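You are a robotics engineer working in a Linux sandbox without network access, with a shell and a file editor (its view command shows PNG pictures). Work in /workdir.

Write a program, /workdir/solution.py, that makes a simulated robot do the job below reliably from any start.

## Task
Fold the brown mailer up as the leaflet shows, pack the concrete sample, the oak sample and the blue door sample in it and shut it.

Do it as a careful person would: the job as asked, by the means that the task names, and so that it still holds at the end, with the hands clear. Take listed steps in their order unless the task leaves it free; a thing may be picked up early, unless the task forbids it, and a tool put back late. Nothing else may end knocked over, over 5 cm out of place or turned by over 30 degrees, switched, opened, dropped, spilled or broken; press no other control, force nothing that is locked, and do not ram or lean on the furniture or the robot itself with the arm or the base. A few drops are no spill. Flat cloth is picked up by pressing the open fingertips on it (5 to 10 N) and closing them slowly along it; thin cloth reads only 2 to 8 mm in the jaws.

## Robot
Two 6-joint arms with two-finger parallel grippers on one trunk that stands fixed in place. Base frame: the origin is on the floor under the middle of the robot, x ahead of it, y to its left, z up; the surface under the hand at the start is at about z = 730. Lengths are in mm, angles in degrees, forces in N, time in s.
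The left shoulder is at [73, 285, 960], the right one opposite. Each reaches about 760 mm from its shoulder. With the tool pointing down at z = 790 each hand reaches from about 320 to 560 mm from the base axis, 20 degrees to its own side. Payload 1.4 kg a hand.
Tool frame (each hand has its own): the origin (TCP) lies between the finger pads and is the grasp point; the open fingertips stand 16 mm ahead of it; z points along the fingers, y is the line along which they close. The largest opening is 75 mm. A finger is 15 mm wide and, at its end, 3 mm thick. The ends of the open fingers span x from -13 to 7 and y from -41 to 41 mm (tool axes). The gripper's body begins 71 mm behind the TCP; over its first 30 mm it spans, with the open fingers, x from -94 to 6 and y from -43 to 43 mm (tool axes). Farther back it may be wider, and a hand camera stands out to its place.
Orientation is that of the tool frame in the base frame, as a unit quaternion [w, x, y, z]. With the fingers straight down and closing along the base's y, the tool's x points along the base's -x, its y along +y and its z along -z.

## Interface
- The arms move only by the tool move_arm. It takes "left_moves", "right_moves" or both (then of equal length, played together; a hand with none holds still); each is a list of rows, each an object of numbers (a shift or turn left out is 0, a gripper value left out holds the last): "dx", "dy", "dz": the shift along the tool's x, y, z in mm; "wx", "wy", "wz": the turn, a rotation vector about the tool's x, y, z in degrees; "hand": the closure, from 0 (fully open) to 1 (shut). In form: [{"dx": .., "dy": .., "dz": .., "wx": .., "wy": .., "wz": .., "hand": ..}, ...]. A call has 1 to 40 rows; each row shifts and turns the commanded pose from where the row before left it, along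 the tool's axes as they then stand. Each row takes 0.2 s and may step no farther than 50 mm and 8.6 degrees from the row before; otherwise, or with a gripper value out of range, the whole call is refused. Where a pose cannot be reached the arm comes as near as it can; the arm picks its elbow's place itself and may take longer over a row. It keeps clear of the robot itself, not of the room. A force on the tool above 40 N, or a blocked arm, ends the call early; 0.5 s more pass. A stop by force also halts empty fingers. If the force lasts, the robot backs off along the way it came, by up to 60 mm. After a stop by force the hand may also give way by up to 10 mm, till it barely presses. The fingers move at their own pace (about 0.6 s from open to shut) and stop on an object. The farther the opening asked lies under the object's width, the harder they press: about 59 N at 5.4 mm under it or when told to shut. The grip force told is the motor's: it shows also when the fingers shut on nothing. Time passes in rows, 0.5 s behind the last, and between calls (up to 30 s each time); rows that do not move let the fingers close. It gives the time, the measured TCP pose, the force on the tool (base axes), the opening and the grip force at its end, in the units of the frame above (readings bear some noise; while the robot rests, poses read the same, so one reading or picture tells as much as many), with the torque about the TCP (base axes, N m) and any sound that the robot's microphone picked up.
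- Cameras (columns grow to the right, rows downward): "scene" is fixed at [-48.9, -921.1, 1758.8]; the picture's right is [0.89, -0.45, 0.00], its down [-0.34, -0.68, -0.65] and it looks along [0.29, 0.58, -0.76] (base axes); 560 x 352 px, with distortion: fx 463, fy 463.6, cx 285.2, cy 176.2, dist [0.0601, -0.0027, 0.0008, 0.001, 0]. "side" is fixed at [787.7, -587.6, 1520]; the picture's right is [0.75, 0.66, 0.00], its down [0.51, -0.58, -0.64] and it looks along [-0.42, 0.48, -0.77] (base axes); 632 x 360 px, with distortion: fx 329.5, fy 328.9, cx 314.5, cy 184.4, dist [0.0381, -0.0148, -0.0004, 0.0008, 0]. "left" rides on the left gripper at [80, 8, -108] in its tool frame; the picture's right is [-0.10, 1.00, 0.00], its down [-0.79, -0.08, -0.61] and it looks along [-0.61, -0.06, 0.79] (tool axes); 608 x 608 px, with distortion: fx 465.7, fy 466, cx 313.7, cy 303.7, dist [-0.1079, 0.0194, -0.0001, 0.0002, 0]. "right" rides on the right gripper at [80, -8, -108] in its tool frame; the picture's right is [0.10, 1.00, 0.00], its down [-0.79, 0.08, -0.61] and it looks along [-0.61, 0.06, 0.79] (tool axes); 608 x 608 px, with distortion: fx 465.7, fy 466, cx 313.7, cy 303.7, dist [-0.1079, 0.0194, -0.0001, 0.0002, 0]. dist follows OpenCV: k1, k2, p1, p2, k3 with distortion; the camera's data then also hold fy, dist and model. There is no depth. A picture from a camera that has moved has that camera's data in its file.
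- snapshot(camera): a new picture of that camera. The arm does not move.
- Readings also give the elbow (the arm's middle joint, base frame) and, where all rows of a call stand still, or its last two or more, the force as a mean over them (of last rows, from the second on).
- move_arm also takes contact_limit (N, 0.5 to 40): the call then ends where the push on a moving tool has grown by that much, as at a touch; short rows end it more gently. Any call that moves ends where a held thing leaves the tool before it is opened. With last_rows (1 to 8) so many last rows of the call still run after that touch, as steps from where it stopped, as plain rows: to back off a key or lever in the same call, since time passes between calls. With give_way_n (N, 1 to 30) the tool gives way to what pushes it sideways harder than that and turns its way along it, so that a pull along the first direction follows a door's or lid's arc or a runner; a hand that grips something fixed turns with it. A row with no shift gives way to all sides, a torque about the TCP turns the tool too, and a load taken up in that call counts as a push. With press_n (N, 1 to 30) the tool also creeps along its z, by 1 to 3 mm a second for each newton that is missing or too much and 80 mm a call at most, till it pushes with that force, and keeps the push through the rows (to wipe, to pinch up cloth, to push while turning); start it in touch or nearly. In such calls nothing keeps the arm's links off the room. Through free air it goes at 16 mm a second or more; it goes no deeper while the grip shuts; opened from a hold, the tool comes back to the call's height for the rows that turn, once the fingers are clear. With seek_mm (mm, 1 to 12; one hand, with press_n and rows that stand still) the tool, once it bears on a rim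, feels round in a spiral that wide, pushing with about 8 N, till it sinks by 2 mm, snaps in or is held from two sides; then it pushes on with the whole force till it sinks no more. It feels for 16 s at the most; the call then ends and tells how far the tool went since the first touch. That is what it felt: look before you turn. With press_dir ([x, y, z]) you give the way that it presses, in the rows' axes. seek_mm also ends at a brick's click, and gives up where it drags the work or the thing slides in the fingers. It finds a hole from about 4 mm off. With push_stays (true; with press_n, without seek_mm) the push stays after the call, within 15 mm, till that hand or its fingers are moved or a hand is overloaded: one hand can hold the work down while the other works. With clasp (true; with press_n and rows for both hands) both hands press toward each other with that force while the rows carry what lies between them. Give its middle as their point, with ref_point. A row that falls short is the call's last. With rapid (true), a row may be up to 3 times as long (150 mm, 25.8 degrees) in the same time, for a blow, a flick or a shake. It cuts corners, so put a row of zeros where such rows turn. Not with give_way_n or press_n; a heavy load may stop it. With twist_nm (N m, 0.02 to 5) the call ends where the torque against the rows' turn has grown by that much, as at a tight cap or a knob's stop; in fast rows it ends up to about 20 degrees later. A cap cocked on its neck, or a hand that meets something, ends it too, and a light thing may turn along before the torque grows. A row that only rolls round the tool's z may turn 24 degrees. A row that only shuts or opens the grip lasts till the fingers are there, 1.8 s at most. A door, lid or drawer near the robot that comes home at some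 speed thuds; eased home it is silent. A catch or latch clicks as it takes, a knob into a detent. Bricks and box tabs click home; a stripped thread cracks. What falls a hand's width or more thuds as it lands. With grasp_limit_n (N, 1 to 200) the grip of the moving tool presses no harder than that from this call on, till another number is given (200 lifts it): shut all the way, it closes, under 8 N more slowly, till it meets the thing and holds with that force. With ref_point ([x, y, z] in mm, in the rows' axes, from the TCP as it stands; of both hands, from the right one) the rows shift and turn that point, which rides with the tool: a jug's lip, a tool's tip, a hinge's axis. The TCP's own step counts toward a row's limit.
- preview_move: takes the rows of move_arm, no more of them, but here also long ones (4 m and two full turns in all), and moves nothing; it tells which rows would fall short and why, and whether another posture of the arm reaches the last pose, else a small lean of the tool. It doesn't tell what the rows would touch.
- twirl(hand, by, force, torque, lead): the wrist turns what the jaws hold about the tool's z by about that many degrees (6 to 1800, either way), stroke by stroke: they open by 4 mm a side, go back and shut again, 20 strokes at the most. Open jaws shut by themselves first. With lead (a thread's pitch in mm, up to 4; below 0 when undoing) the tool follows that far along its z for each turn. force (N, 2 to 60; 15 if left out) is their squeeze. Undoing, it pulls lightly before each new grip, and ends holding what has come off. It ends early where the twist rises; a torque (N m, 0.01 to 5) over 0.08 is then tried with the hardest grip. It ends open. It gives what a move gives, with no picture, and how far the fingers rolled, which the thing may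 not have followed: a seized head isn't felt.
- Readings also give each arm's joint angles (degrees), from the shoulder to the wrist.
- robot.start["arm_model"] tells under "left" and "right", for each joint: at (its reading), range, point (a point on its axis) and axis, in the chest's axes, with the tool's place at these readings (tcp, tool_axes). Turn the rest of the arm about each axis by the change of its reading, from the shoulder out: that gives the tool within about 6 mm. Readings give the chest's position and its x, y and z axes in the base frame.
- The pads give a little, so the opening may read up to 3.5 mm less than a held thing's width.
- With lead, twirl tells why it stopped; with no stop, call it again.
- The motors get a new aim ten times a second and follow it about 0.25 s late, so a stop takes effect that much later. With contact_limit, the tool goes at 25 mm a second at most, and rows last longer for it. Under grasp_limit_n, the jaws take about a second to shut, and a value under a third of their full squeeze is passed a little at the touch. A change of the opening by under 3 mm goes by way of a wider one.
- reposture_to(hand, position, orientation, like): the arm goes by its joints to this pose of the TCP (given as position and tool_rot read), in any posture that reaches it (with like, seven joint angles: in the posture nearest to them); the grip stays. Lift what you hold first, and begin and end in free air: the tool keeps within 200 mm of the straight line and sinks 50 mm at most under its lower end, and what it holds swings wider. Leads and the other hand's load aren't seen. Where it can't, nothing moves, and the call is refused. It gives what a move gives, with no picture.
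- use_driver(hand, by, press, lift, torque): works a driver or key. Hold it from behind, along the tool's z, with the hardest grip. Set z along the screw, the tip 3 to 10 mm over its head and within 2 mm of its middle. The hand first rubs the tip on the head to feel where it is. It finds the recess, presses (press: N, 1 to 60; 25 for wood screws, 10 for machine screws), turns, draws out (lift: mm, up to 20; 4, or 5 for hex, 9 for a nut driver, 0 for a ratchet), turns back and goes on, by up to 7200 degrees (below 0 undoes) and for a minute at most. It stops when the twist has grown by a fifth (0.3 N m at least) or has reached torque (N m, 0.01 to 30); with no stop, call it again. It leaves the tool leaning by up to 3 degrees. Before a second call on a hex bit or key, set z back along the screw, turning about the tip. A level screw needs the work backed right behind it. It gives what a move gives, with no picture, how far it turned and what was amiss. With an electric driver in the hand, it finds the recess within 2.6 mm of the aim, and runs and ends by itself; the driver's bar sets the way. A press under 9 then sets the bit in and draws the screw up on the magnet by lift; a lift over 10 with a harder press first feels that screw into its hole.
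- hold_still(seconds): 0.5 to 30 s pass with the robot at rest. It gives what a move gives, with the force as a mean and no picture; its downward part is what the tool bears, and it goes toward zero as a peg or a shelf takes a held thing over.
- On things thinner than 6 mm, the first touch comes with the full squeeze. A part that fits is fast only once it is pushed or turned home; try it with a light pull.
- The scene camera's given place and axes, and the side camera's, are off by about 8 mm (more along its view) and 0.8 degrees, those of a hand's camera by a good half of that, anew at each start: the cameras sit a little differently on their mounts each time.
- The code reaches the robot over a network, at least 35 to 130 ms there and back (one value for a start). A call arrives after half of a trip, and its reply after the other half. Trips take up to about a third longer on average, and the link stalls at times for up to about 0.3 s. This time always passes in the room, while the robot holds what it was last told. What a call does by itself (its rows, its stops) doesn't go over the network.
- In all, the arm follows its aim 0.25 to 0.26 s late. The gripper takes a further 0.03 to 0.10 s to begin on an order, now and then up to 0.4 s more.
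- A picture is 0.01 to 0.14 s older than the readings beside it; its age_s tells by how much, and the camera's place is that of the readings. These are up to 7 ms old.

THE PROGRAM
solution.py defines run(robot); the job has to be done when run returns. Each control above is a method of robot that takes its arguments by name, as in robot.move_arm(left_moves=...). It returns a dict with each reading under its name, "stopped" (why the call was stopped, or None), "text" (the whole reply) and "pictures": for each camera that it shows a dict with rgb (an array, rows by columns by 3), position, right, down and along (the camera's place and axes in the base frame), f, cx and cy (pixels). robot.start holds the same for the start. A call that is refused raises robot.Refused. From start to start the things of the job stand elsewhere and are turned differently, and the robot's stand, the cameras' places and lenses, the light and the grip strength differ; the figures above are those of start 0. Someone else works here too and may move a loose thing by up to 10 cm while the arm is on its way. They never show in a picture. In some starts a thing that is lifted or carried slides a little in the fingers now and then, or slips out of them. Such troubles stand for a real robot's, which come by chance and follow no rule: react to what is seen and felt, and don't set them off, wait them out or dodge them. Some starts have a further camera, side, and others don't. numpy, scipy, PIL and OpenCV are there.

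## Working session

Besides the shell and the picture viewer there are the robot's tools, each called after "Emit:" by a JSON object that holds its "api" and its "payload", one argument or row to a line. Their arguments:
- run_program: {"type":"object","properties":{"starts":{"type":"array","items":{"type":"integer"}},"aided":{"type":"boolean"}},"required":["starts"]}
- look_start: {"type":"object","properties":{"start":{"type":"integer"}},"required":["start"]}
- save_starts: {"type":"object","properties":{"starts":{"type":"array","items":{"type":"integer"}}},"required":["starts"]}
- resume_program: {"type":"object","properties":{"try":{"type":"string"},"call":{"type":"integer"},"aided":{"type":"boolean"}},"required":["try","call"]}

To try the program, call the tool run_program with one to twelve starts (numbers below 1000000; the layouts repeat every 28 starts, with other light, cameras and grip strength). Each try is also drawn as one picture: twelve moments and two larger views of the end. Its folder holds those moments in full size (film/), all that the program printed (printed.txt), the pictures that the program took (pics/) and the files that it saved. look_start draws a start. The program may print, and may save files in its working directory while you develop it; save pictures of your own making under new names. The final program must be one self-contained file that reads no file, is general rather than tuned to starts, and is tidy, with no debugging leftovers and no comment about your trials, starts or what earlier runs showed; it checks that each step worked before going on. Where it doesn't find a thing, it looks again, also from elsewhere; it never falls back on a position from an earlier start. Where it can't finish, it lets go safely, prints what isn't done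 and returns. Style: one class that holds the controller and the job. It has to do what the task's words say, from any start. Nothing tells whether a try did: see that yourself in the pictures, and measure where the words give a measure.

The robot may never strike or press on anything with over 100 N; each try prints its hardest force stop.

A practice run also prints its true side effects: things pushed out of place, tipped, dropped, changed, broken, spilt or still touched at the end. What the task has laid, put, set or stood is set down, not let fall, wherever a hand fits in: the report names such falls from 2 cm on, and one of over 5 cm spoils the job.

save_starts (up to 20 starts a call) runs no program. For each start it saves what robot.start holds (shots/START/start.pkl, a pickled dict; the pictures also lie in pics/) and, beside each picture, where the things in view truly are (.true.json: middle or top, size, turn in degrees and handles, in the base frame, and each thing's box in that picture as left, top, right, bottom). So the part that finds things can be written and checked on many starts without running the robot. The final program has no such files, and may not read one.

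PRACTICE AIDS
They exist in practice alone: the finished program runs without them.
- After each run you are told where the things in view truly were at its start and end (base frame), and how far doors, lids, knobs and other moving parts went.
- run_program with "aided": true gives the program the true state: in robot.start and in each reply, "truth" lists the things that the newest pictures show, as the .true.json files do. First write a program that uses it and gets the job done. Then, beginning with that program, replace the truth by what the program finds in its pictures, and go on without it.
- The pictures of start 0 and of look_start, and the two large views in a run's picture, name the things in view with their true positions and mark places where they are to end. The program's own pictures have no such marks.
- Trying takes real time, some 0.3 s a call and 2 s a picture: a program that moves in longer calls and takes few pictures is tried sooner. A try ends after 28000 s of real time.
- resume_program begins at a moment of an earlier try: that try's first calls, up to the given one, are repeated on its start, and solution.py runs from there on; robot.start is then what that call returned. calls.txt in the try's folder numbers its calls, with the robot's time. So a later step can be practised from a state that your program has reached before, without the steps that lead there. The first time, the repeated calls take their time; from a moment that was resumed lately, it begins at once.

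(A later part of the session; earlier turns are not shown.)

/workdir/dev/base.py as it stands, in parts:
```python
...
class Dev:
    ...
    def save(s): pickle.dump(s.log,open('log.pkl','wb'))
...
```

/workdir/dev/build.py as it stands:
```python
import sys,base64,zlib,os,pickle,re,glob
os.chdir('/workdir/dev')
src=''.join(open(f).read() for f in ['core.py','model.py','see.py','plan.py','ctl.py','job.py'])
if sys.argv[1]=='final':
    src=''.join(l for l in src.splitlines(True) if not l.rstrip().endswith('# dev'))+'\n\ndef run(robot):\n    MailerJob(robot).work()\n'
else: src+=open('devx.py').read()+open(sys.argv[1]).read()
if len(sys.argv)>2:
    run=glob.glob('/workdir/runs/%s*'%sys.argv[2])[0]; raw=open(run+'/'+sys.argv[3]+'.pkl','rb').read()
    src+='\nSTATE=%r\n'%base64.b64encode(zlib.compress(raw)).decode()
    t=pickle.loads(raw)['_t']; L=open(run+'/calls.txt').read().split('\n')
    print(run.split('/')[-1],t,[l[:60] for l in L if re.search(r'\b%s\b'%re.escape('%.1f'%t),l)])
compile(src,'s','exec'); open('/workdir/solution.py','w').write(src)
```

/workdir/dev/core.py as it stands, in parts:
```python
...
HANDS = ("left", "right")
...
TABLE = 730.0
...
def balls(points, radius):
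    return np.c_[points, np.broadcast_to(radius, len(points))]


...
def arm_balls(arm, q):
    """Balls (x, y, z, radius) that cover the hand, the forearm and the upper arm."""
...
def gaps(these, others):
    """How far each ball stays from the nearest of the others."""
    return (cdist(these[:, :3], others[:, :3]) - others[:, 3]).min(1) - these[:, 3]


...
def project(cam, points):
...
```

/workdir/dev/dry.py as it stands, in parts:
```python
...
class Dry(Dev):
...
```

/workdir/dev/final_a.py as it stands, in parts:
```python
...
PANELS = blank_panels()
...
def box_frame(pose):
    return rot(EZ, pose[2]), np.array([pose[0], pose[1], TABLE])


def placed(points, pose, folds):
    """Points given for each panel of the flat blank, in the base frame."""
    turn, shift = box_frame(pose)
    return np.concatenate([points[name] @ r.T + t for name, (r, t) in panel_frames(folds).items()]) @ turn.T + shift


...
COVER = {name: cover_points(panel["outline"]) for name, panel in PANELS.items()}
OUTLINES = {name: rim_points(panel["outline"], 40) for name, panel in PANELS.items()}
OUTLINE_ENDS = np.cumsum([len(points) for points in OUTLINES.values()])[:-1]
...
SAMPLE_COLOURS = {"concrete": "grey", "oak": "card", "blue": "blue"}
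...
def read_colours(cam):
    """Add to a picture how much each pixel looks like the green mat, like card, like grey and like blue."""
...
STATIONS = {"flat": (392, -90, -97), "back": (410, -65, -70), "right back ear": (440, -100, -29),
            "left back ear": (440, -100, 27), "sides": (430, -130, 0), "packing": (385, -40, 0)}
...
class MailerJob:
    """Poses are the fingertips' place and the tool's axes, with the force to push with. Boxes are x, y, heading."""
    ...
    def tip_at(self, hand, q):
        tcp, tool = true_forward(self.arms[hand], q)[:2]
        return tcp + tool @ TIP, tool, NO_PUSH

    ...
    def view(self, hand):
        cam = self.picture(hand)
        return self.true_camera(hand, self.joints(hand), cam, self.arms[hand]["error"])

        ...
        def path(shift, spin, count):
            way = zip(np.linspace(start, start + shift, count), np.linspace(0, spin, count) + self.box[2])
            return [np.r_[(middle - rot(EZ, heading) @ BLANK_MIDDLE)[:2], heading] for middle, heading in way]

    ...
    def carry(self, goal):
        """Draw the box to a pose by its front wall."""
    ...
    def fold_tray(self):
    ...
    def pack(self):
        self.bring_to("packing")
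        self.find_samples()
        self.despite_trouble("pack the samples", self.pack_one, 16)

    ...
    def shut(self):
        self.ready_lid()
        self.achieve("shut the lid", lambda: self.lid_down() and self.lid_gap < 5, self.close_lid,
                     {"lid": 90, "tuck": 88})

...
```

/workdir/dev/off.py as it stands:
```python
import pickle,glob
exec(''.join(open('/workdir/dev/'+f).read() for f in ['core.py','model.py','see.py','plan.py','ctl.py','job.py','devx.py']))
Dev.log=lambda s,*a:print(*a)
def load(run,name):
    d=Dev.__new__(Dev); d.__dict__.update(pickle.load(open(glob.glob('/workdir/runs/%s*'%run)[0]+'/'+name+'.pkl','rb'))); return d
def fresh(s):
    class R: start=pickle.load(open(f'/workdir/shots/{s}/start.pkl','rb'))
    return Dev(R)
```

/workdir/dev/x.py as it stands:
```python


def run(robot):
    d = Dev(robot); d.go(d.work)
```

```bash
cd /workdir/runs; cat > /workdir/dev/mt.py <<'E'
import sys,glob
from PIL import Image,ImageDraw
run=glob.glob('/workdir/runs/%s*'%sys.argv[1])[0]; lo,hi=int(sys.argv[2]),int(sys.argv[3]); w=int(sys.argv[4]) if len(sys.argv)>4 else 330
fs=[f for f in sorted(glob.glob(run+'/pics/*.png')) if lo<=int(f.split('/')[-1].split('_')[0])<=hi and (len(sys.argv)<6 or sys.argv[5] in f)]
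n=min(len(fs),1330//w); im=Image.new('RGB',(n*w,(len(fs)+n-1)//n*w))
for i,f in enumerate(fs):
    a=Image.open(f).convert('RGB').resize((w,w)); ImageDraw.Draw(a).text((4,w-14),f.split('/')[-1],fill='yellow'); im.paste(a,(i%n*w,i//n*w))
im.save('/tmp/a.png'); print(len(fs))
E
ls 075_start121/pics | grep png | tail -22 | tr '\n' ' '; sed -n '178,206p;240,246p' 075_start121/calls.txt | tr '\n' ';'; python /workdir/dev/mt.py 075_start121 215 288; cp /tmp/a.png /tmp/b.png; python /workdir/dev/mt.py 075_start119 628 664
```

```text
213_left.png 214_right.png 231_left.png 232_right.png 249_left.png 250_right.png 259_left.png 260_right.png 276_left.png 277_right.png 287_left.png 288_right.png 289_left.png 290_right.png 291_left.png 292_right.png 293_left.png 294_right.png 295_left.png 296_right.png 297_left.png 298_right.png 178 284.1 s move_arm;179 284.9 s reposture_to;180 285.0 s snapshot;181 285.1 s snapshot;182 288.3 s move_arm;183 290.9 s move_arm;184 293.4 s move_arm;185 294.4 s move_arm;186 296.6 s move_arm;187 298.0 s move_arm;188 299.9 s move_arm;189 301.9 s move_arm;190 303.3 s move_arm;191 305.9 s move_arm;192 308.3 s move_arm;193 309.1 s reposture_to;194 312.3 s move_arm;195 313.1 s reposture_to;196 313.2 s snapshot;197 313.3 s snapshot;198 316.6 s move_arm;199 319.1 s move_arm;200 321.9 s move_arm;201 322.9 s move_arm;202 324.7 s move_arm;203 328.4 s move_arm;204 329.5 s move_arm;205 335.1 s hold_still;206 337.7 s move_arm;240 410.6 s move_arm;241 411.6 s move_arm;242 415.0 s move_arm;243 416.4 s move_arm;244 418.0 s move_arm;245 420.4 s move_arm;246 421.2 s reposture_to;10
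7
```

View /tmp/b.png

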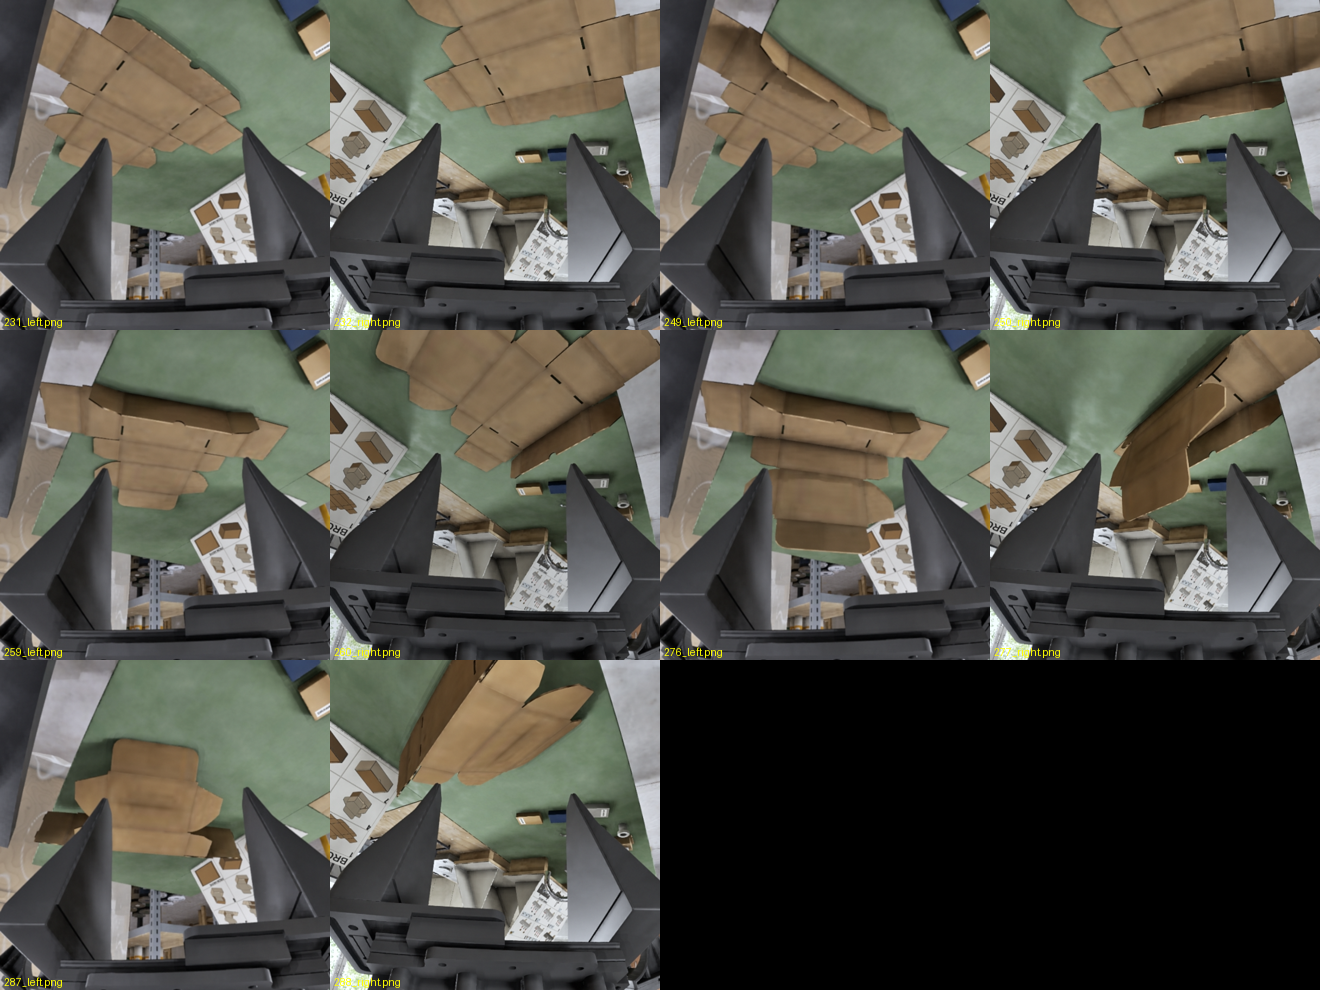

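View /tmp/a.png

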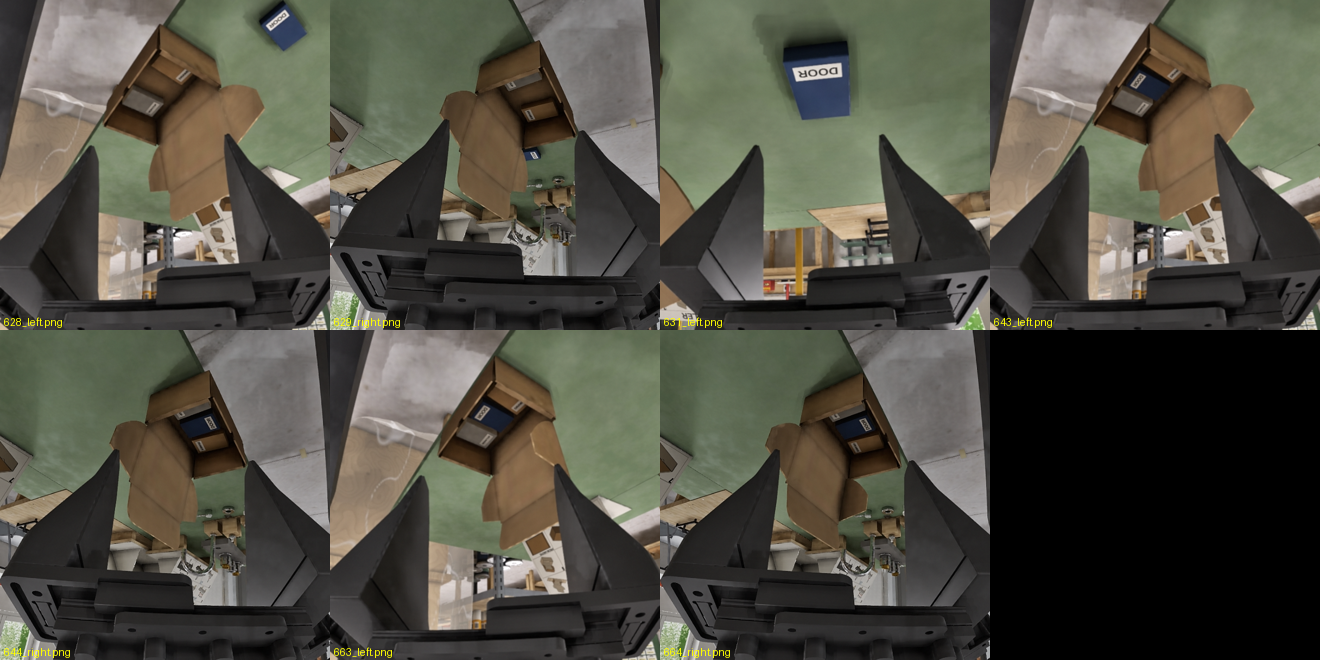

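```bash
cd /workdir/dev && python build.py x.py
```

```text
(no output)
```

Emit:
{"api": "run_program", "payload": {
  "starts": [121,123,117],
  "aided": true
}}

```text
start 121: the program ran to its end; ended at 1087 s after 628 calls; force stops 0; side effects: none; picture: runs/076_start121/film.png
truly, at the start (base frame, mm): brown mailer middle [453.0, -313.0, 731.0], turned -128.0 degrees; concrete sample middle [411.0, 184.0, 738.0], turned -113.0 degrees; brown mailer inside top [456.0, -316.0, 733.0], turned -128.0 degrees; oak sample middle [325.0, 15.0, 738.0], turned -16.0 degrees; blue door sample middle [622.0, 63.0, 738.0], turned -163.0 degrees; soap pump flange middle [320.0, 425.0, 760.0], turned -90.0 degrees; soap pump middle [390.0, 425.0, 778.0], turned -90.0 degrees; swivel spout middle [509.0, 387.0, 842.0], turned 50.0 degrees; spout bush middle [300.0, 325.0, 747.0], turned -90.0 degrees; spout trim ring middle [370.0, 325.0, 736.0], turned -90.0 degrees; brown mailer front wall middle [376.0, -253.0, 731.0], turned to 0.0 degrees (shut 90.0, open 0.0); soap nozzle middle [461.0, 311.0, 742.0], turned 80.0 degrees; brown mailer right front ear middle [298.0, -354.0, 731.0], turned to -0.0 degrees (shut 90.0, open 0.0); brown mailer left front ear middle [456.0, -153.0, 731.0], turned to -0.0 degrees (shut 90.0, open 0.0); brown mailer right outer wall middle [366.0, -423.0, 731.0], turned to 0.0 degrees (shut 90.0, open 0.0); brown mailer left outer wall middle [540.0, -203.0, 731.0], turned to 0.0 degrees (shut 90.0, open 0.0)
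truly, at the end (base frame, mm): brown mailer middle [390.0, -44.0, 731.0], turned -90.0 degrees; concrete sample middle [387.0, -103.0, 741.0], turned -86.0 degrees; brown mailer inside top [394.0, -44.0, 733.0], turned -90.0 degrees; oak sample middle [385.0, 17.0, 741.0], turned 85.0 degrees; blue door sample middle [385.0, -44.0, 741.0], turned -91.0 degrees; brown mailer left wall top middle [390.0, 56.0, 805.0], turned to 81.9 degrees (shut 90.0, open 0.0); brown mailer left front ear middle [354.0, 56.0, 768.0], turned to 89.5 degrees (shut 90.0, open 0.0); brown mailer left lid wing middle [391.0, 48.0, 775.0], turned to 89.4 degrees (shut 90.0, open 0.0); brown mailer left outer wall middle [390.0, 59.0, 768.0], turned to 89.7 degrees (shut 90.0, open 0.0); brown mailer left inner wall middle [390.0, 52.0, 769.0], turned to 97.5 degrees (shut 90.0, open 0.0); brown mailer right wall top middle [390.0, -144.0, 805.0], turned to 88.6 degrees (shut 90.0, open 0.0); brown mailer lid middle [390.0, -44.0, 802.0], turned to 91.2 degrees (shut 90.0, open 0.0); brown mailer left back ear middle [423.0, 56.0, 766.0], turned to 89.6 degrees (shut 90.0, open 0.0); brown mailer right front ear middle [354.0, -144.0, 768.0], turned to 89.5 degrees (shut 90.0, open 0.0); brown mailer front wall middle [326.0, -44.0, 768.0], turned to 86.2 degrees (shut 90.0, open 0.0); brown mailer tuck flap middle [331.0, -44.0, 767.0], turned to 88.4 degrees (shut 90.0, open 0.0)
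truly, parts that move: brown mailer front wall turns from 90 (shut) to 0 (open) degrees: 0 at the start, 0 to 145.8 on the way, 86.2 at the end; brown mailer right front ear turns from 90 (shut) to 0 (open) degrees: -0 at the start, -25.3 to 151 on the way, 89.5 at the end; brown mailer left front ear turns from 90 (shut) to 0 (open) degrees: -0 at the start, -25.3 to 150.7 on the way, 89.5 at the end; brown mailer right outer wall turns from 90 (shut) to 0 (open) degrees: 0 at the start, -0.1 to 90.4 on the way, 89.6 at the end; brown mailer left outer wall turns from 90 (shut) to 0 (open) degrees: 0 at the start, -0.1 to 90.3 on the way, 89.7 at the end; brown mailer right wall top turns from 90 (shut) to 0 (open) degrees: 0 at the start, -0.2 to 98.4 on the way, 88.6 at the end; brown mailer right inner wall turns from 90 (shut) to 0 (open) degrees: 0 at the start, -0.1 to 112.1 on the way, 90.9 at the end; brown mailer right back ear turns from 90 (shut) to 0 (open) degrees: 0 at the start, -1.2 to 153 on the way, 89.6 at the end
While I tried to pack the samples: the fingers missed the concrete sample
The mailer is folded, packed and shut.
t1087 {'Rfe': 90, 'front': 86, 'Ro': 90, 'Rt': 89, 'Ri': 91, 'Lfe': 90, 'Rbe': 90, 'Lt': 82, 'Li': 98, 'Lo': 90, 'Lbe': 90, 'back': 91, 'Lw': 89, 'lid': 91, 'Rw': 91, 'tuck': 88}

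start 123: the program ran to its end; ended at 457 s after 218 calls; force stops 2, the hardest at 40 N; side effects: none; picture: runs/076_start123/film.png
truly, at the start (base frame, mm): brown mailer middle [477.0, -145.0, 731.0], turned -116.0 degrees; concrete sample middle [398.0, 241.0, 738.0], turned -155.0 degrees; brown mailer inside top [480.0, -147.0, 733.0], turned -116.0 degrees; oak sample middle [566.0, 195.0, 738.0], turned 126.0 degrees; blue door sample middle [710.0, 123.0, 738.0], turned -139.0 degrees; brown mailer front wall middle [389.0, -101.0, 731.0], turned to 0.0 degrees (shut 90.0, open 0.0); soap pump flange middle [370.0, 425.0, 760.0], turned -90.0 degrees; brown mailer right front ear middle [334.0, -216.0, 731.0], turned to -0.0 degrees (shut 90.0, open 0.0); soap pump middle [440.0, 425.0, 778.0], turned -90.0 degrees; brown mailer left front ear middle [447.0, 12.0, 731.0], turned to -0.0 degrees (shut 90.0, open 0.0); spout bush middle [350.0, 325.0, 747.0], turned -90.0 degrees; brown mailer right outer wall middle [415.0, -270.0, 731.0], turned to 0.0 degrees (shut 90.0, open 0.0); swivel spout middle [559.0, 387.0, 842.0], turned 50.0 degrees; brown mailer right wall top middle [397.0, -306.0, 731.0], turned to 0.0 degrees (shut 90.0, open 0.0); spout trim ring middle [420.0, 325.0, 736.0], turned -90.0 degrees; brown mailer left outer wall middle [539.0, -20.0, 731.0], turned to 0.0 degrees (shut 90.0, open 0.0)
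truly, at the end (base frame, mm): brown mailer middle [477.0, -145.0, 731.0], turned -116.0 degrees; concrete sample middle [360.0, 208.0, 738.0], turned -106.0 degrees; brown mailer inside top [480.0, -147.0, 733.0], turned -116.0 degrees; oak sample middle [549.0, 187.0, 738.0], turned 78.0 degrees; blue door sample middle [726.0, 142.0, 738.0], turned -144.0 degrees; brown mailer right inner wall middle [379.0, -341.0, 731.0], turned to 0.0 degrees (shut 90.0, open 0.0); brown mailer right front ear middle [334.0, -216.0, 731.0], turned to -0.0 degrees (shut 90.0, open 0.0); brown mailer right wall top middle [397.0, -306.0, 731.0], turned to 0.0 degrees (shut 90.0, open 0.0); spout bush middle [350.0, 325.0, 747.0], turned -90.0 degrees; brown mailer right outer wall middle [415.0, -270.0, 731.0], turned to 0.0 degrees (shut 90.0, open 0.0); spout trim ring middle [420.0, 325.0, 736.0], turned -90.0 degrees; brown mailer left front ear middle [447.0, 12.0, 731.0], turned to -0.0 degrees (shut 90.0, open 0.0); brown mailer right back ear middle [507.0, -302.0, 731.0], turned to 0.0 degrees (shut 90.0, open 0.0); brown mailer front wall middle [389.0, -101.0, 731.0], turned to 0.0 degrees (shut 90.0, open 0.0); swivel spout middle [559.0, 387.0, 842.0], turned 50.0 degrees; soap pump flange middle [370.0, 425.0, 760.0], turned -90.0 degrees
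truly, parts that move: brown mailer front wall turns from 90 (shut) to 0 (open) degrees: 0 at the start, 0 to 0 on the way, 0 at the end; brown mailer right front ear turns from 90 (shut) to 0 (open) degrees: -0 at the start, -0 to -0 on the way, -0 at the end; brown mailer left front ear turns from 90 (shut) to 0 (open) degrees: -0 at the start, -0 to -0 on the way, -0 at the end; brown mailer right outer wall turns from 90 (shut) to 0 (open) degrees: 0 at the start, 0 to 0 on the way, 0 at the end; brown mailer right wall top turns from 90 (shut) to 0 (open) degrees: 0 at the start, 0 to 0 on the way, 0 at the end; brown mailer left outer wall turns from 90 (shut) to 0 (open) degrees: 0 at the start, 0 to 0 on the way, 0 at the end; brown mailer right inner wall turns from 90 (shut) to 0 (open) degrees: 0 at the start, 0 to 0 on the way, 0 at the end; brown mailer back wall turns from 90 (shut) to 0 (open) degrees: -0 at the start, -0 to -0 on the way, -0 at the end
While I tried to move the samples out of the blank's way: stopped in row 4 (left hand): the force on the tool passed its limit at 40 N (the readings are from after the stop); the commanded pose is now the measured one
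While I tried to move the samples out of the blank's way: stopped in row 4 (left hand): the force on the tool passed its limit at 40 N (the readings are from after the stop); the commanded pose is now the measured one
Stopped: I could not move the samples out of the blank's way. Not done: folding the mailer, packing the samples, shutting the mailer.
t457 {}

start 117: the program ran to its end; ended at 1235 s after 694 calls; force stops 0; side effects: none; picture: runs/076_start117/film.png
truly, at the start (base frame, mm): brown mailer middle [262.0, -132.0, 731.0], turned -101.0 degrees; concrete sample middle [279.0, 171.0, 738.0], turned -28.0 degrees; brown mailer inside top [266.0, -132.0, 733.0], turned -101.0 degrees; oak sample middle [193.0, 134.0, 738.0], turned -168.0 degrees; blue door sample middle [443.0, 108.0, 738.0], turned -116.0 degrees; brown mailer back wall middle [358.0, -150.0, 731.0], turned to -0.0 degrees (shut 90.0, open 0.0); brown mailer lid middle [453.0, -167.0, 731.0], turned to -0.0 degrees (shut 90.0, open 0.0); brown mailer left inner wall middle [302.0, 84.0, 731.0], turned to 0.0 degrees (shut 90.0, open 0.0); brown mailer left back ear middle [380.0, -24.0, 731.0], turned to 0.0 degrees (shut 90.0, open 0.0); brown mailer right back ear middle [333.0, -275.0, 731.0], turned to 0.0 degrees (shut 90.0, open 0.0); brown mailer left wall top middle [295.0, 45.0, 731.0], turned to 0.0 degrees (shut 90.0, open 0.0); brown mailer left lid wing middle [475.0, -50.0, 731.0], turned to 0.0 degrees (shut 90.0, open 0.0); brown mailer right lid wing middle [431.0, -285.0, 731.0], turned to 0.0 degrees (shut 90.0, open 0.0); brown mailer left outer wall middle [287.0, 6.0, 731.0], turned to 0.0 degrees (shut 90.0, open 0.0); brown mailer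 right outer wall middle [236.0, -269.0, 731.0], turned to 0.0 degrees (shut 90.0, open 0.0); soap nozzle middle [361.0, 361.0, 742.0], turned 80.0 degrees
truly, at the end (base frame, mm): brown mailer middle [393.0, -41.0, 731.0], turned -90.0 degrees; concrete sample middle [393.0, -102.0, 741.0], turned -85.0 degrees; brown mailer inside top [397.0, -41.0, 733.0], turned -90.0 degrees; oak sample middle [392.0, 19.0, 741.0], turned -95.0 degrees; blue door sample middle [390.0, -42.0, 741.0], turned -91.0 degrees; brown mailer left wall top middle [394.0, 59.0, 805.0], turned to 83.0 degrees (shut 90.0, open 0.0); brown mailer left front ear middle [358.0, 59.0, 768.0], turned to 89.5 degrees (shut 90.0, open 0.0); brown mailer left lid wing middle [395.0, 51.0, 775.0], turned to 90.0 degrees (shut 90.0, open 0.0); brown mailer left outer wall middle [394.0, 63.0, 768.0], turned to 89.7 degrees (shut 90.0, open 0.0); brown mailer left inner wall middle [394.0, 55.0, 769.0], turned to 96.4 degrees (shut 90.0, open 0.0); brown mailer right wall top middle [393.0, -141.0, 805.0], turned to 84.2 degrees (shut 90.0, open 0.0); brown mailer lid middle [394.0, -41.0, 802.0], turned to 91.2 degrees (shut 90.0, open 0.0); brown mailer left back ear middle [427.0, 59.0, 766.0], turned to 89.6 degrees (shut 90.0, open 0.0); brown mailer right front ear middle [357.0, -141.0, 768.0], turned to 89.5 degrees (shut 90.0, open 0.0); brown mailer front wall middle [330.0, -41.0, 768.0], turned to 86.7 degrees (shut 90.0, open 0.0); brown mailer tuck flap middle [334.0, -41.0, 767.0], turned to 88.4 degrees (shut 90.0, open 0.0)
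truly, parts that move: brown mailer back wall turns from 90 (shut) to 0 (open) degrees: -0 at the start, -0.1 to 91.1 on the way, 91 at the end; brown mailer lid turns from 90 (shut) to 0 (open) degrees: -0 at the start, -19.6 to 91.2 on the way, 91.2 at the end; brown mailer left inner wall turns from 90 (shut) to 0 (open) degrees: 0 at the start, 0 to 110.8 on the way, 96.4 at the end; brown mailer left back ear turns from 90 (shut) to 0 (open) degrees: 0 at the start, -3.6 to 154.9 on the way, 89.6 at the end; brown mailer right back ear turns from 90 (shut) to 0 (open) degrees: 0 at the start, -1.3 to 156.6 on the way, 89.6 at the end; brown mailer left wall top turns from 90 (shut) to 0 (open) degrees: 0 at the start, -0.8 to 97 on the way, 83 at the end; brown mailer left lid wing turns from 90 (shut) to 0 (open) degrees: 0 at the start, 0 to 172 on the way, 90 at the end; brown mailer right lid wing turns from 90 (shut) to 0 (open) degrees: 0 at the start, 0 to 172 on the way, 92.1 at the end
While I tried to move the samples out of the blank's way: the fingers missed the blue sample
While I tried to pack the samples: a pose was out of reach
While I tried to pack the samples: a pose was out of reach
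The mailer is folded, packed and shut.
t1235 {'Li': 96, 'Lt': 83, 'Lo': 90, 'Lbe': 90, 'Lfe': 90, 'Lw': 90, 'Rt': 84, 'Ro': 90, 'Ri': 95, 'Rbe': 90, 'Rfe': 90, 'Rw': 92, 'lid': 91, 'back': 91, 'tuck': 88, 'front': 87}
```

```bash
cd /workdir/runs; awk '/STEP raise the back wall/{f=1} f{print} /STEP fold the left front/{exit}' 076_start121/log.txt | cut -c1-170 | sed -n '9,36p'; echo; grep -vE "watch_from" 076_start123/log.txt | sed -n '/nudge blue/,$p' | head -40 | cut -c1-200; echo; grep -E -B3 "STOP" 076_start117/log.txt | cut -c1-420
```

```text
343    look>park>watch_from r(177 -201 331) e(0 1 -0) F(-0 -0 -1) w75  
344 LOOK 9 [410.9 -69.8 -70.7] off [-0.1 -0.9  0.7] n [0.1] front=85+0
348    hold>press_on>fly l(-65 211 34) e(0 1 2) F(-2 -4 1) w0 box(-0 -1 1)  
350    raise_back>hold>press_on l(-34 212 -5) e(-4 -3 -10) F(-6 -2 27) w0  
353    raise_back>slip_under>fly r(334 -35 51) e(1 -0 3) F(-3 -2 1) w0  
354    raise_back>slip_under r(333 -35 12) e(2 0 1) F(-3 -1 1) w0  
356    raise_back>slip_under r(312 -34 5) e(7 1 0) F(4 -0 2) w0  
364    raise_back>follow r(-153 -35 87) e(1 -0 2) F(0 2 2) w0 Lt=-1 Li=1 Lbe=-3 lid=25 tuck=26 
370     Lbe=-4 
374    raise_back>follow r(160 -36 216) e(1 -1 -1) F(1 3 0) w0 Lbe=-1 back=78 lid=11 tuck=17 
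376    raise_back>lift_off l(-65 210 31) e(1 -0 -1) F(2 3 -1) w0  
379    look>park>watch_from r(175 -199 330) e(0 -0 -1) F(0 1 2) w75  
383    look>park>watch_from l(-244 -62 326) e(-0 1 1) F(-1 -0 -2) w75 Rbe=-1 
384 LOOK 10 [409.3 -69.  -70.7] off [ 0.3  0.7 -0.3] n [0.1] front=85+1 back=78+2 lid=11-2
386     box(0 1 -0)  
386 MARK walls {'Rfe': -11, 'front': 85, 'Ro': 0, 'Rt': 0, 'Ri': 0, 'Lfe': -11, 'Rbe': -1, 'Lt': -1, 'Li': 1, 'Lo': 0, 'Lbe': -1, 'back': 78, 'Lw': 0, 'lid': 11, 'Rw': 0,
386 STEP fold the right back ear in
386 STEP move the mailer
391    carry>fly r(-67 -57 113) e(-0 -1 -0) F(2 -3 -0) w49  
392    carry r(-63 -29 44) e(1 -1 0) F(0 -2 1) w49  
393    carry r(-63 -30 45) e(1 -2 1) F(-0 -1 1) w2 box(3 1 -0) front=86 back=77 
397    carry r(10 -45 44) e(-1 -1 0) F(-2 1 3) w2 box(38 19 42) front=87 back=74 
398    carry r(-65 -27 44) e(-1 1 0) F(-1 -0 1) w49 box(-1 2 0) front=85 
399    carry>lift_off r(-66 -54 108) e(1 1 -1) F(0 -0 -1) w49  
402    look>park>watch_from r(-41 -254 330) e(1 -1 -1) F(0 0 -2) w75  
403 LOOK 11 [441.  -96.3 -29.3] off [-0.1 -2.   0.3] n [0.2] front=85-0 back=74+2
406    hold>press_on>fly l(-24 165 60) e(-1 -0 -0) F(-1 1 1) w0 box(-0 -2 0)  
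409    fold_ear>hold>press_on l(-12 153 -3) e(-7 3 -8) F(-2 -0 25) w0 Lt=1 

101 nudge blue [704. 124. 129.] [-27.5 -47.6   0. ] [np.float64(39.889817031629065), np.float64(44.6048804995262)]
109    drag>press_on>fly l(39 323 57) e(-1 -1 1) F(-1 -1 2) w0  
111    nudge>drag>press_on l(85 332 17) e(-0 -1 -1) F(-1 1 11) w0  
114    set_aside>nudge>drag l(71 278 4) e(-11 6 -14) F(2 2 6) w0  
115    nudge>drag>lift_off l(44 265 50) e(-1 1 -0) F(4 1 -2) w0  
131 SAMPLES | concrete -4,3/1 0.86 0.19 0.00 | oak -4,2/-1 0.80 0.50 0.22 | blue -6,2/-1 0.79 0.32 0.00
131 nudge blue [704.5 125.  129.8] [-27.5 -47.6   0. ] [np.float64(39.79157604027148), np.float64(44.558480899189654)]
144    drag>press_on>fly l(39 327 58) e(-1 2 2) F(-0 -1 2) w0  
146    nudge>drag>press_on l(86 334 17) e(0 0 -1) F(-3 -1 9) w0  
149    set_aside>nudge>drag l(73 280 4) e(-9 7 -14) F(2 2 3) w0  
150    nudge>drag>lift_off l(43 267 49) e(-2 1 -1) F(4 1 -2) w0  
166 SAMPLES | concrete -3,3/2 0.85 0.26 0.00 | oak -3,2/0 0.78 0.49 0.23 | blue -6,3/-1 0.79 0.34 0.02
166 nudge blue [703.5 125.  129.8] [-27.5 -47.6   0. ] [np.float64(40.27924416902556), np.float64(44.994167670893674)]
179    drag>press_on>fly l(39 324 61) e(-1 -1 5) F(-0 0 1) w0  
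181    nudge>drag>press_on l(86 334 18) e(1 1 -0) F(2 0 10) w0  
184    set_aside>nudge>drag l(71 283 4) e(-10 11 -14) F(1 3 3) w0  
186    nudge>drag>lift_off l(42 265 49) e(-2 -0 -1) F(4 1 -1) w0  
201 SAMPLES | concrete -3,2/1 0.84 0.19 0.03 | oak -4,2/-1 0.78 0.49 0.27 | blue -7,2/-2 0.74 0.31 0.01
201 nudge blue [703.  124.5 129. ] [-27.5 -47.6   0. ] [np.float64(40.44906182774271), np.float64(45.12552152638235)]
212    drag>press_on>fly l(38 324 59) e(-1 -0 2) F(-1 0 2) w0  
214    nudge>drag>press_on l(88 333 18) e(3 0 -0) F(3 -1 9) w0  
216 STOP stopped in row 4 (left hand): the force on the tool passed its limit at 40 N (the readings are from after the stop); the commanded pose is now the measured one
216    set_aside>nudge>drag l(80 307 8) e(1 0 1) F(-0 0 0) w0  
218    prepare>despite_trouble l(81 306 8) e(1 -1 1) F(2 0 1) w52  
219    prepare>despite_trouble l(79 306 104) e(-0 -0 -3) F(-3 -0 -1) w52  
224 LOOK 1 [ 475.  -141.9  -26.9] off [ 3.2 -1.9  0.9] n [0.1] 
238 SAMPLES | concrete -3,4/1 0.82 0.25 0.06 | oak -3,3/0 0.78 0.50 0.25 | blue -4,4/-0 0.76 0.30 0.02
238 nudge blue [713.5 137.5 126.8] [-27.5 -47.6   0. ] [np.float64(37.059523287458994), np.float64(42.65960544678786)]
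251    drag>press_on>fly l(42 340 59) e(1 1 3) F(0 1 2) w0  
252    nudge>drag>press_on l(88 349 17) e(2 -0 -1) F(-3 -1 9) w0  
255    set_aside>nudge>drag l(73 293 5) e(-10 5 -13) F(2 1 6) w0  
257    nudge>drag>lift_off l(45 281 46) e(-1 1 -5) F(4 -0 -2) w0  
272 SAMPLES | concrete -3,3/-0 0.84 0.17 0.04 | oak -4,2/-2 0.79 0.51 0.26 | blue -6,1/0 0.76 0.32 0.02
272 nudge blue [713.5 135.  127.5] [-27.5 -47.6   0. ] [np.float64(36.70012921306966), np.float64(42.23894668131044)]
285    drag>press_on>fly l(43 338 58) e(0 1 1) F(-4 -0 1) w0  
287    nudge>drag>press_on l(89 346 16) e(2 -1 -2) F(-2 0 10) w0  
290    set_aside>nudge>drag l(74 292 5) e(-10 6 -13) F(2 2 4) w0  
292    nudge>drag>lift_off l(46 279 49) e(-1 1 -2) F(5 1 -3) w0  
307 SAMPLES | concrete -4,3/2 0.85 0.17 0.01 | oak -3,2/0 0.80 0.51 0.24 | blue -5,2/0 0.78 0.33 0.01
307 nudge blue [714.  135.5 127.5] [-55.  -95.3   0. ] [np.float64(36.51134429447585), np.float64(44.53394727852716)]

900 LOOK 26 [391.  -40.4  -0.6] off [-1.1  2.4  0.6] n [0.2] back=86+2 tuck=12+5 front=86+1
902    grasp>close_look>fly l(-165 236 87) e(-0 -1 2) F(1 -1 -0) w69  
902 close oak [234.  157.5  97.5] 0,-4/-0 0.85
904 STOP a pose was out of reach left hand out of reach, approached as far as the arm can: row 1 (row 1: the arm would meet the robot's body; short by 3.0 mm and 0.0 degrees)
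--
925 SAMPLES | oak -1,-1/-0 0.87 0.53 0.43 | blue 0,-3/1 0.85
930    grasp>close_look>fly l(-165 239 88) e(1 2 2) F(1 -1 2) w68  
930 close oak [233.5 157.5  98.2] -0,-4/0 0.85
931 STOP a pose was out of reach left hand out of reach, approached as far as the arm can: row 2 (row 2: the arm would meet the robot's body; short by 24.0 mm and 0.0 degrees)
```

```bash
cd /workdir/dev && grep -h CROWDED ../runs/0{69,71,73,76}_*/log.txt | awk '{print $3,$4}' | sort | uniq -c | sort -rn | head -8; cat > c.py <<'E'
exec(open('off.py').read())
class Stop(Exception): pass
for run in sorted(glob.glob('/workdir/runs/07[136]_start*'))[8:]:
    try: d=load(run.split('/')[-1],'walls')
    except Exception: continue
    d.now={'time':0}
    def play(paths,*a,**k):
        P=[d.aim['right'],*paths['right']]; card=placed(COVER,d.box,{**d.folds,**d.tf}); names=np.concatenate([[n]*len(COVER[n]) for n in PANELS])
        best=(1e9,)
        for i,(a,b) in enumerate(zip(P,P[1:-3])):
            for q in np.linspace(a,b,5):
                B=np.vstack(arm_balls(d.arms['right'],q)); D=cdist(B[:,:3],card)-B[:,3:]; k,j=np.unravel_index(D.argmin(),D.shape)
                best=min(best,(round(D.min()),i,k,str(names[j])))
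        R,t=box_frame(d.box)
        print(run[-12:],len(P),best,[tuple(np.round(R.T@(d.tip_at('right',q)[0]-t)).astype(int).tolist()) for q in P[::4]]); raise Stop
    d.play=play
    try: d.carry(np.array(STATIONS['right back ear'],float))
    except Stop: pass
E
python c.py
```

```text
      1 right 547
      1 right 541
      1 right 508
      1 right 1206
/071_start57 21 (20, 13, np.int64(0), 'tuck') [(187, -194, 333), (213, -199, 430), (171, -84, 378), (82, 6, 303), (-22, 30, 207), (-67, -56, 113)]
/071_start58 21 (29, 13, np.int64(0), 'tuck') [(181, -200, 327), (185, -173, 479), (153, -63, 410), (70, 18, 315), (-25, 30, 207), (-67, -56, 113)]
/071_start59 22 (22, 14, np.int64(0), 'tuck') [(177, -199, 327), (199, -199, 403), (178, -112, 389), (101, -12, 321), (-10, 46, 234), (-60, -32, 135)]
/071_start60 21 (22, 13, np.int64(0), 'tuck') [(184, -199, 328), (210, -201, 425), (169, -83, 376), (79, 9, 302), (-26, 31, 208), (-67, -56, 113)]
/073_start44 33 (25, 20, np.int64(7), 'tuck') [(179, -197, 331), (233, -207, 435), (247, -218, 491), (177, -152, 391), (80, -141, 299), (-9, -184, 220), (-53, -227, 157), (-54, -146, 119), (-67, -56, 113)]
/073_start51 22 (25, 13, np.int64(0), 'tuck') [(178, -193, 324), (200, -192, 400), (178, -107, 387), (100, -9, 320), (-13, 47, 234), (-61, -32, 135)]
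/073_start62 34 (21, 21, np.int64(7), 'tuck') [(194, -192, 330), (247, -200, 433), (261, -211, 491), (195, -147, 398), (103, -133, 312), (15, -168, 235), (-43, -242, 170), (-46, -165, 126), (-62, -78, 112)]
/073_start63 19 (36, 12, np.int64(0), 'tuck') [(175, -195, 322), (178, -167, 473), (126, -82, 389), (32, -41, 286), (-67, -56, 173)]
/073_start64 21 (22, 13, np.int64(0), 'tuck') [(177, -198, 328), (203, -200, 425), (164, -84, 375), (77, 7, 302), (-25, 29, 208), (-67, -56, 113)]
/073_start69 22 (20, 14, np.int64(0), 'tuck') [(187, -196, 330), (225, -133, 395), (210, -55, 399), (114, 20, 322), (-9, 48, 235), (-60, -32, 135)]
/073_start71 20 (38, 13, np.int64(0), 'tuck') [(168, -197, 323), (173, -168, 441), (139, -101, 412), (55, -45, 313), (-45, -47, 202)]
/073_start73 21 (23, 13, np.int64(0), 'tuck') [(191, -191, 332), (216, -194, 429), (173, -79, 378), (80, 11, 303), (-25, 31, 207), (-67, -56, 113)]
/073_start75 22 (22, 14, np.int64(0), 'tuck') [(181, -189, 330), (203, -189, 405), (181, -104, 391), (103, -7, 322), (-11, 48, 234), (-60, -32, 135)]
/073_start77 19 (38, 12, np.int64(0), 'tuck') [(173, -196, 326), (176, -169, 478), (124, -84, 392), (31, -42, 287), (-67, -56, 173)]
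/073_start93 22 (18, 14, np.int64(0), 'tuck') [(191, -195, 331), (228, -132, 396), (212, -53, 400), (115, 22, 322), (-10, 49, 234), (-60, -32, 135)]
/073_start95 21 (22, 13, np.int64(0), 'tuck') [(177, -199, 330), (204, -203, 428), (164, -86, 377), (77, 5, 302), (-23, 29, 208), (-67, -56, 113)]
076_start117 21 (22, 13, np.int64(0), 'tuck') [(188, -200, 328), (215, -203, 426), (171, -84, 377), (79, 8, 303), (-25, 30, 208), (-67, -56, 113)]
076_start121 21 (21, 13, np.int64(0), 'tuck') [(176, -198, 331), (203, -201, 428), (164, -85, 377), (78, 6, 302), (-23, 29, 208), (-67, -56, 113)]
```

```bash
cd /workdir/dev && grep -A1 CROWDED ../runs/0{69,71,73,76}_*/log.txt | cut -c9-130; cat > mc.py <<'E'
import sys
N=int(sys.argv[1]); seed=int(sys.argv[2]); sys.argv=sys.argv[:1]
exec(open('dry.py').read())
import collections
rng=np.random.default_rng(seed); runs=[r for r in sorted(glob.glob('/workdir/runs/07[136]_start*')) if os.path.exists(r+'/flat.pkl')]
stat=collections.defaultdict(list)
class MC(Dry):
    def log(s,*a):
        if a[0]=='STEP': s.step=a[1] if 'move' not in a[1] else s.step
        if a[0]=='CROWDED': s.cr=a[2]
    def look(s,hoped=None,hands=HANDS):
        h={k:v+rng.normal(0,1.5)*(v>20) for k,v in (hoped or {}).items()}
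        if 'back' in h and 'lid' in h and h['back']<84 and not s.locked and s.folds['left back ear']<5: h['tuck']=17+rng.normal(0,3); h['lid']=10+rng.normal(0,2)
        Dry.look(s,h,hands)
        if any(np.allclose(s.box,v) for v in STATIONS.values()): s.box=s.box+rng.normal(0,[3.5,3.5,.7])
    def route(s,hand,goal):
        s.cr=0; t=time.process_time(); P=[s.aim[hand],*MailerJob.route(s,hand,goal)]; t=time.process_time()-t
        card=placed(COVER,s.box,s.folds); card=balls(card[card[:,2]>TABLE+6],0); g=[99]
        if len(card): g=[gaps(np.vstack(arm_balls(s.arms[hand],q)[:2]),card).min() for a,b in zip(P,P[1:]) for q in np.linspace(a,b,4)]
        stat[s.step,hand,'>'.join(x.name for x in traceback.extract_stack()[-4:-1])].append((s.cr,min(g)-min(g[0],g[-1],20),min(g),t,len(P)))
        return P[1:]
for i in range(N):
    d=MC.__new__(MC); d.__dict__.update(load(runs[rng.integers(len(runs))].split('/')[-1],'flat').__dict__); d.now={'time':0}
    d.samples={n:np.array(p,float) for n,p in zip(SAMPLE_COLOURS,[(360,210,-17),(456,210,-13),(552,190,-13)])}
    for h in HANDS: d.now[h+'_joint angles']=np.insert(d.aim[h],2,0)
    d.fold_tray(); d.pack(); d.shut()
for k,v in stat.items():
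    v=np.array(v)
    if v[:,0].max()>0 or v[:,1].min()<-5 or v[:,3].max()>.15: print(*k,'n',len(v),'crowded',int((v[:,0]>0).sum()),'max %d'%v[:,0].max(),'loss %.0f gap %.0f'%(v[:,1].min(),v[:,2].min()),'cpu %.1f/%.1f'%(np.median(v[:,3]),v[:,3].max()),'rows %d'%v[:,4].max())
E
export OMP_NUM_THREADS=1; (python mc.py 25 1 > /tmp/d1 2>&1 & python mc.py 25 2 > /tmp/d2 2>&1; wait; cat /tmp/d1; echo; cat /tmp/d2)
```

```text
073_start93/log.txt:852 CROWDED right 547
073_start93/log.txt-870    carry>fly r(-55 -57 126) e(13 -1 12) F(-1 -1 25) w49 box(-72 23 0) tilt80 front=92 back=81 lid=

073_start93/log.txt:910 CROWDED right 508
073_start93/log.txt-925    carry>fly r(-57 -58 127) e(10 -2 13) F(0 -2 22) w49 box(-71 33 0) tilt81 front=92 back=82 lid=-

073_start95/log.txt:1156 CROWDED right 1206
073_start95/log.txt-1171    look>park>watch_from r(-106 -260 330) e(1 -1 -1) F(0 0 -0) w74  

076_start121/log.txt:1050 CROWDED right 541
076_start121/log.txt-1062    look>park>watch_from r(-106 -263 331) e(-0 -2 -0) F(2 0 1) w75  
fold the right back ear in right <lambda>>carry>fly n 25 crowded 0 max 0 loss -3 gap 17 cpu 0.2/0.2 rows 34
roll the left side wall left look>park>watch_from n 125 crowded 0 max 0 loss -5 gap 6 cpu 0.0/0.2 rows 18
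fold the left wing in left <lambda>>fold_wing>fly n 25 crowded 0 max 0 loss -5 gap 15 cpu 0.1/0.1 rows 25
bring the lid down right look>park>watch_from n 50 crowded 0 max 0 loss 25 gap 45 cpu 0.1/1.3 rows 45

fold the right back ear in right <lambda>>carry>fly n 25 crowded 0 max 0 loss -2 gap 18 cpu 0.2/0.2 rows 33
bring the lid down right look>park>watch_from n 50 crowded 0 max 0 loss 34 gap 54 cpu 0.1/1.0 rows 26
```

```bash
cd /workdir/dev && cat ../runs/075_start121/pics/276_left.json | cut -c1-600; cat > c.py <<'E'
exec(open('off.py').read())
from PIL import Image
d=load('076_start121','front'); d.now={'time':0}; d.park=lambda *a:None; d.keep=lambda *a:None
d.compare=lambda a,h:print(d.box,a,{k:round(v) for k,v in d.folds.items() if abs(v)>.5})
L=pickle.load(open('/workdir/runs/076_start121/look10.pkl','rb'))
def use(n):
    d.view=lambda h:read_colours(dict(L['cams'][HANDS.index(h)],rgb=np.array(Image.open('/workdir/runs/075_start121/pics/%d_%s.png'%(n+HANDS.index(h),h)).convert('RGB'))))
d.box=np.array(STATIONS['back'],float); use(259); d.look({'front':86}); use(276); d.look({'back':78,'lid':11})
ims=[]
for h in HANDS:
    c=d.view(h); im=c['rgb'].copy()
    for p in np.split(project(c,placed(OUTLINES,d.box,d.folds)),OUTLINE_ENDS): cv2.polylines(im,[p.astype(np.int32)],True,(255,0,0),1)
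    ims.append(im)
Image.fromarray(np.hstack(ims)[:460]).save('/tmp/a.png')
E
python c.py; grep -h "LOOK" ../runs/0{69,71,73,76}_*/log.txt | awk '{n=0; s=$0; sub(/.* n \[/,"",s); sub(/\].*/,"",s); if (split(s,a," ")>1) print substr($0,1,100)}' | head -20
```

```text
{"position": [206.6, 234.0, 1145.6], "right": [0.8581, 0.512, 0.0369], "down": [0.2345, -0.455, 0.8591], "along": [0.4567, -0.7285, -0.5106], "f": 465.7, "cx": 313.7, "cy": 303.7, "fy": 466.0, "dist": [-0.1079, 0.0194, -0.0001, 0.0002, 0], "model": "radial", "age_s": 0.048}
[410.3 -69.5 -70.4] [0.1] {'front': 86, 'tuck': 16, 'left front ear': -12, 'right front ear': -12}
[410.1 -69.8 -70.8] [0.1] {'front': 86, 'back': 80, 'lid': 8, 'tuck': 16, 'left front ear': -12, 'right front ear': -12}
852 LOOK 27 [ 420.  -295.8   -2.5] off [-49.6  12.6  29.5] n [21.  20.  30.6] front=83+3 Rfe=89+2 Lf
879 LOOK 30 [ 501.  -209.    10.6] off [-74.9  34.4  -0.6] n [13.8 18.  26.6] front=83+2 Lfe=47+25 R
891 LOOK 33 [ 501.3 -209.6   10.5] off [-75.3  34.9  -0.5] n [14.1 18.5 29.3] front=83+2 Lfe=47+25 R
920 LOOK 36 [502.4 -94.3  13.4] off [-75.1   5.8   0.6] n [16.7 21.6 32.2] front=83+0 Lfe=47+25 Ro=5
920 LOOK 39 [502.9 -96.2  13.6] off [-75.1   8.1   0.4] n [16.3 21.3 32.6] front=83+1 Rfe=88+2 Lfe=4
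960 LOOK 42 [518.7  40.    3.1] off [-81.3 -44.6  17.9] n [15.  22.7 22. ] front=83+3 Lfe=47+25 Ro=5
979 LOOK 45 [564.9  67.   21. ] off [-80.7  -9.7   7. ] n [ 9.4 23.7 28.3] front=90-4 Lfe=47+25 Ro=2
1007 LOOK 48 [564.5 135.6  37.4] off [-77.9  27.4  -3.4] n [ 7.1  9.  11.3] front=89-3 Lfe=47+25 Ro=
1007 LOOK 51 [559.7 143.   36.6] off [-78.8  17.4  -2.6] n [7.  9.3 8.5] front=89-4 Lfe=47+25 Ro=27+
1007 LOOK 54 [557.  146.2  36.3] off [-78.6  12.8  -2.3] n [ 7.2  9.9 10.3] front=89-3 Lfe=47+25 Ro=
1007 LOOK 57 [554.  149.7  35.7] off [-78.4   7.5  -1.7] n [ 7.9 10.  10.5] front=89-3 Lfe=47+25 Ro=
1007 LOOK 60 [554.1 150.2  35.4] off [-78.8   6.7  -1.4] n [ 8.  10.2 11.4] front=89-3 Lfe=47+25 Ro=
1007 LOOK 63 [551.6 153.5  35. ] off [-78.7   1.9  -1. ] n [ 8.6 11.1  9.1] front=89-5 Lfe=47+25 Ro=
1007 LOOK 66 [551.4 153.6  35.1] off [-78.6   1.9  -1.1] n [ 8.6 11.2 11.2] front=89-3 Lfe=47+25 Ro=
1007 LOOK 69 [551.  154.4  34.9] off [-78.7   0.8  -0.9] n [ 8.6 11.3 11.7] front=89-3 Lfe=47+25 Ro=
1007 LOOK 72 [550.7 154.4  35. ] off [-78.4   0.8  -1. ] n [ 8.6 11.  11.2] front=89-3 Lfe=47+25 Ro=
1007 LOOK 75 [551.4 153.2  34.8] off [-78.3   1.9  -0.8] n [ 7.4  9.9 11. ] front=89+17 Rfe=88-22 Lf
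814 LOOK 25 [ 381.1 -271.5  -66.8] off [ 21.4 -22.4  88.8] n [27.  37.9 58.9] Rfe=88+22 front=83-13 
835 LOOK 28 [ 480.9 -346.1    0.5] off [-71.1  93.7   0.5] n [27.4 34.5 50.4] Rfe=88+22 front=83+4 L
852 LOOK 31 [ 485.7 -274.7    1.8] off [-70.1  22.9   0.2] n [14.  35.2 20.1] Rfe=88+22 front=83+2 L
```

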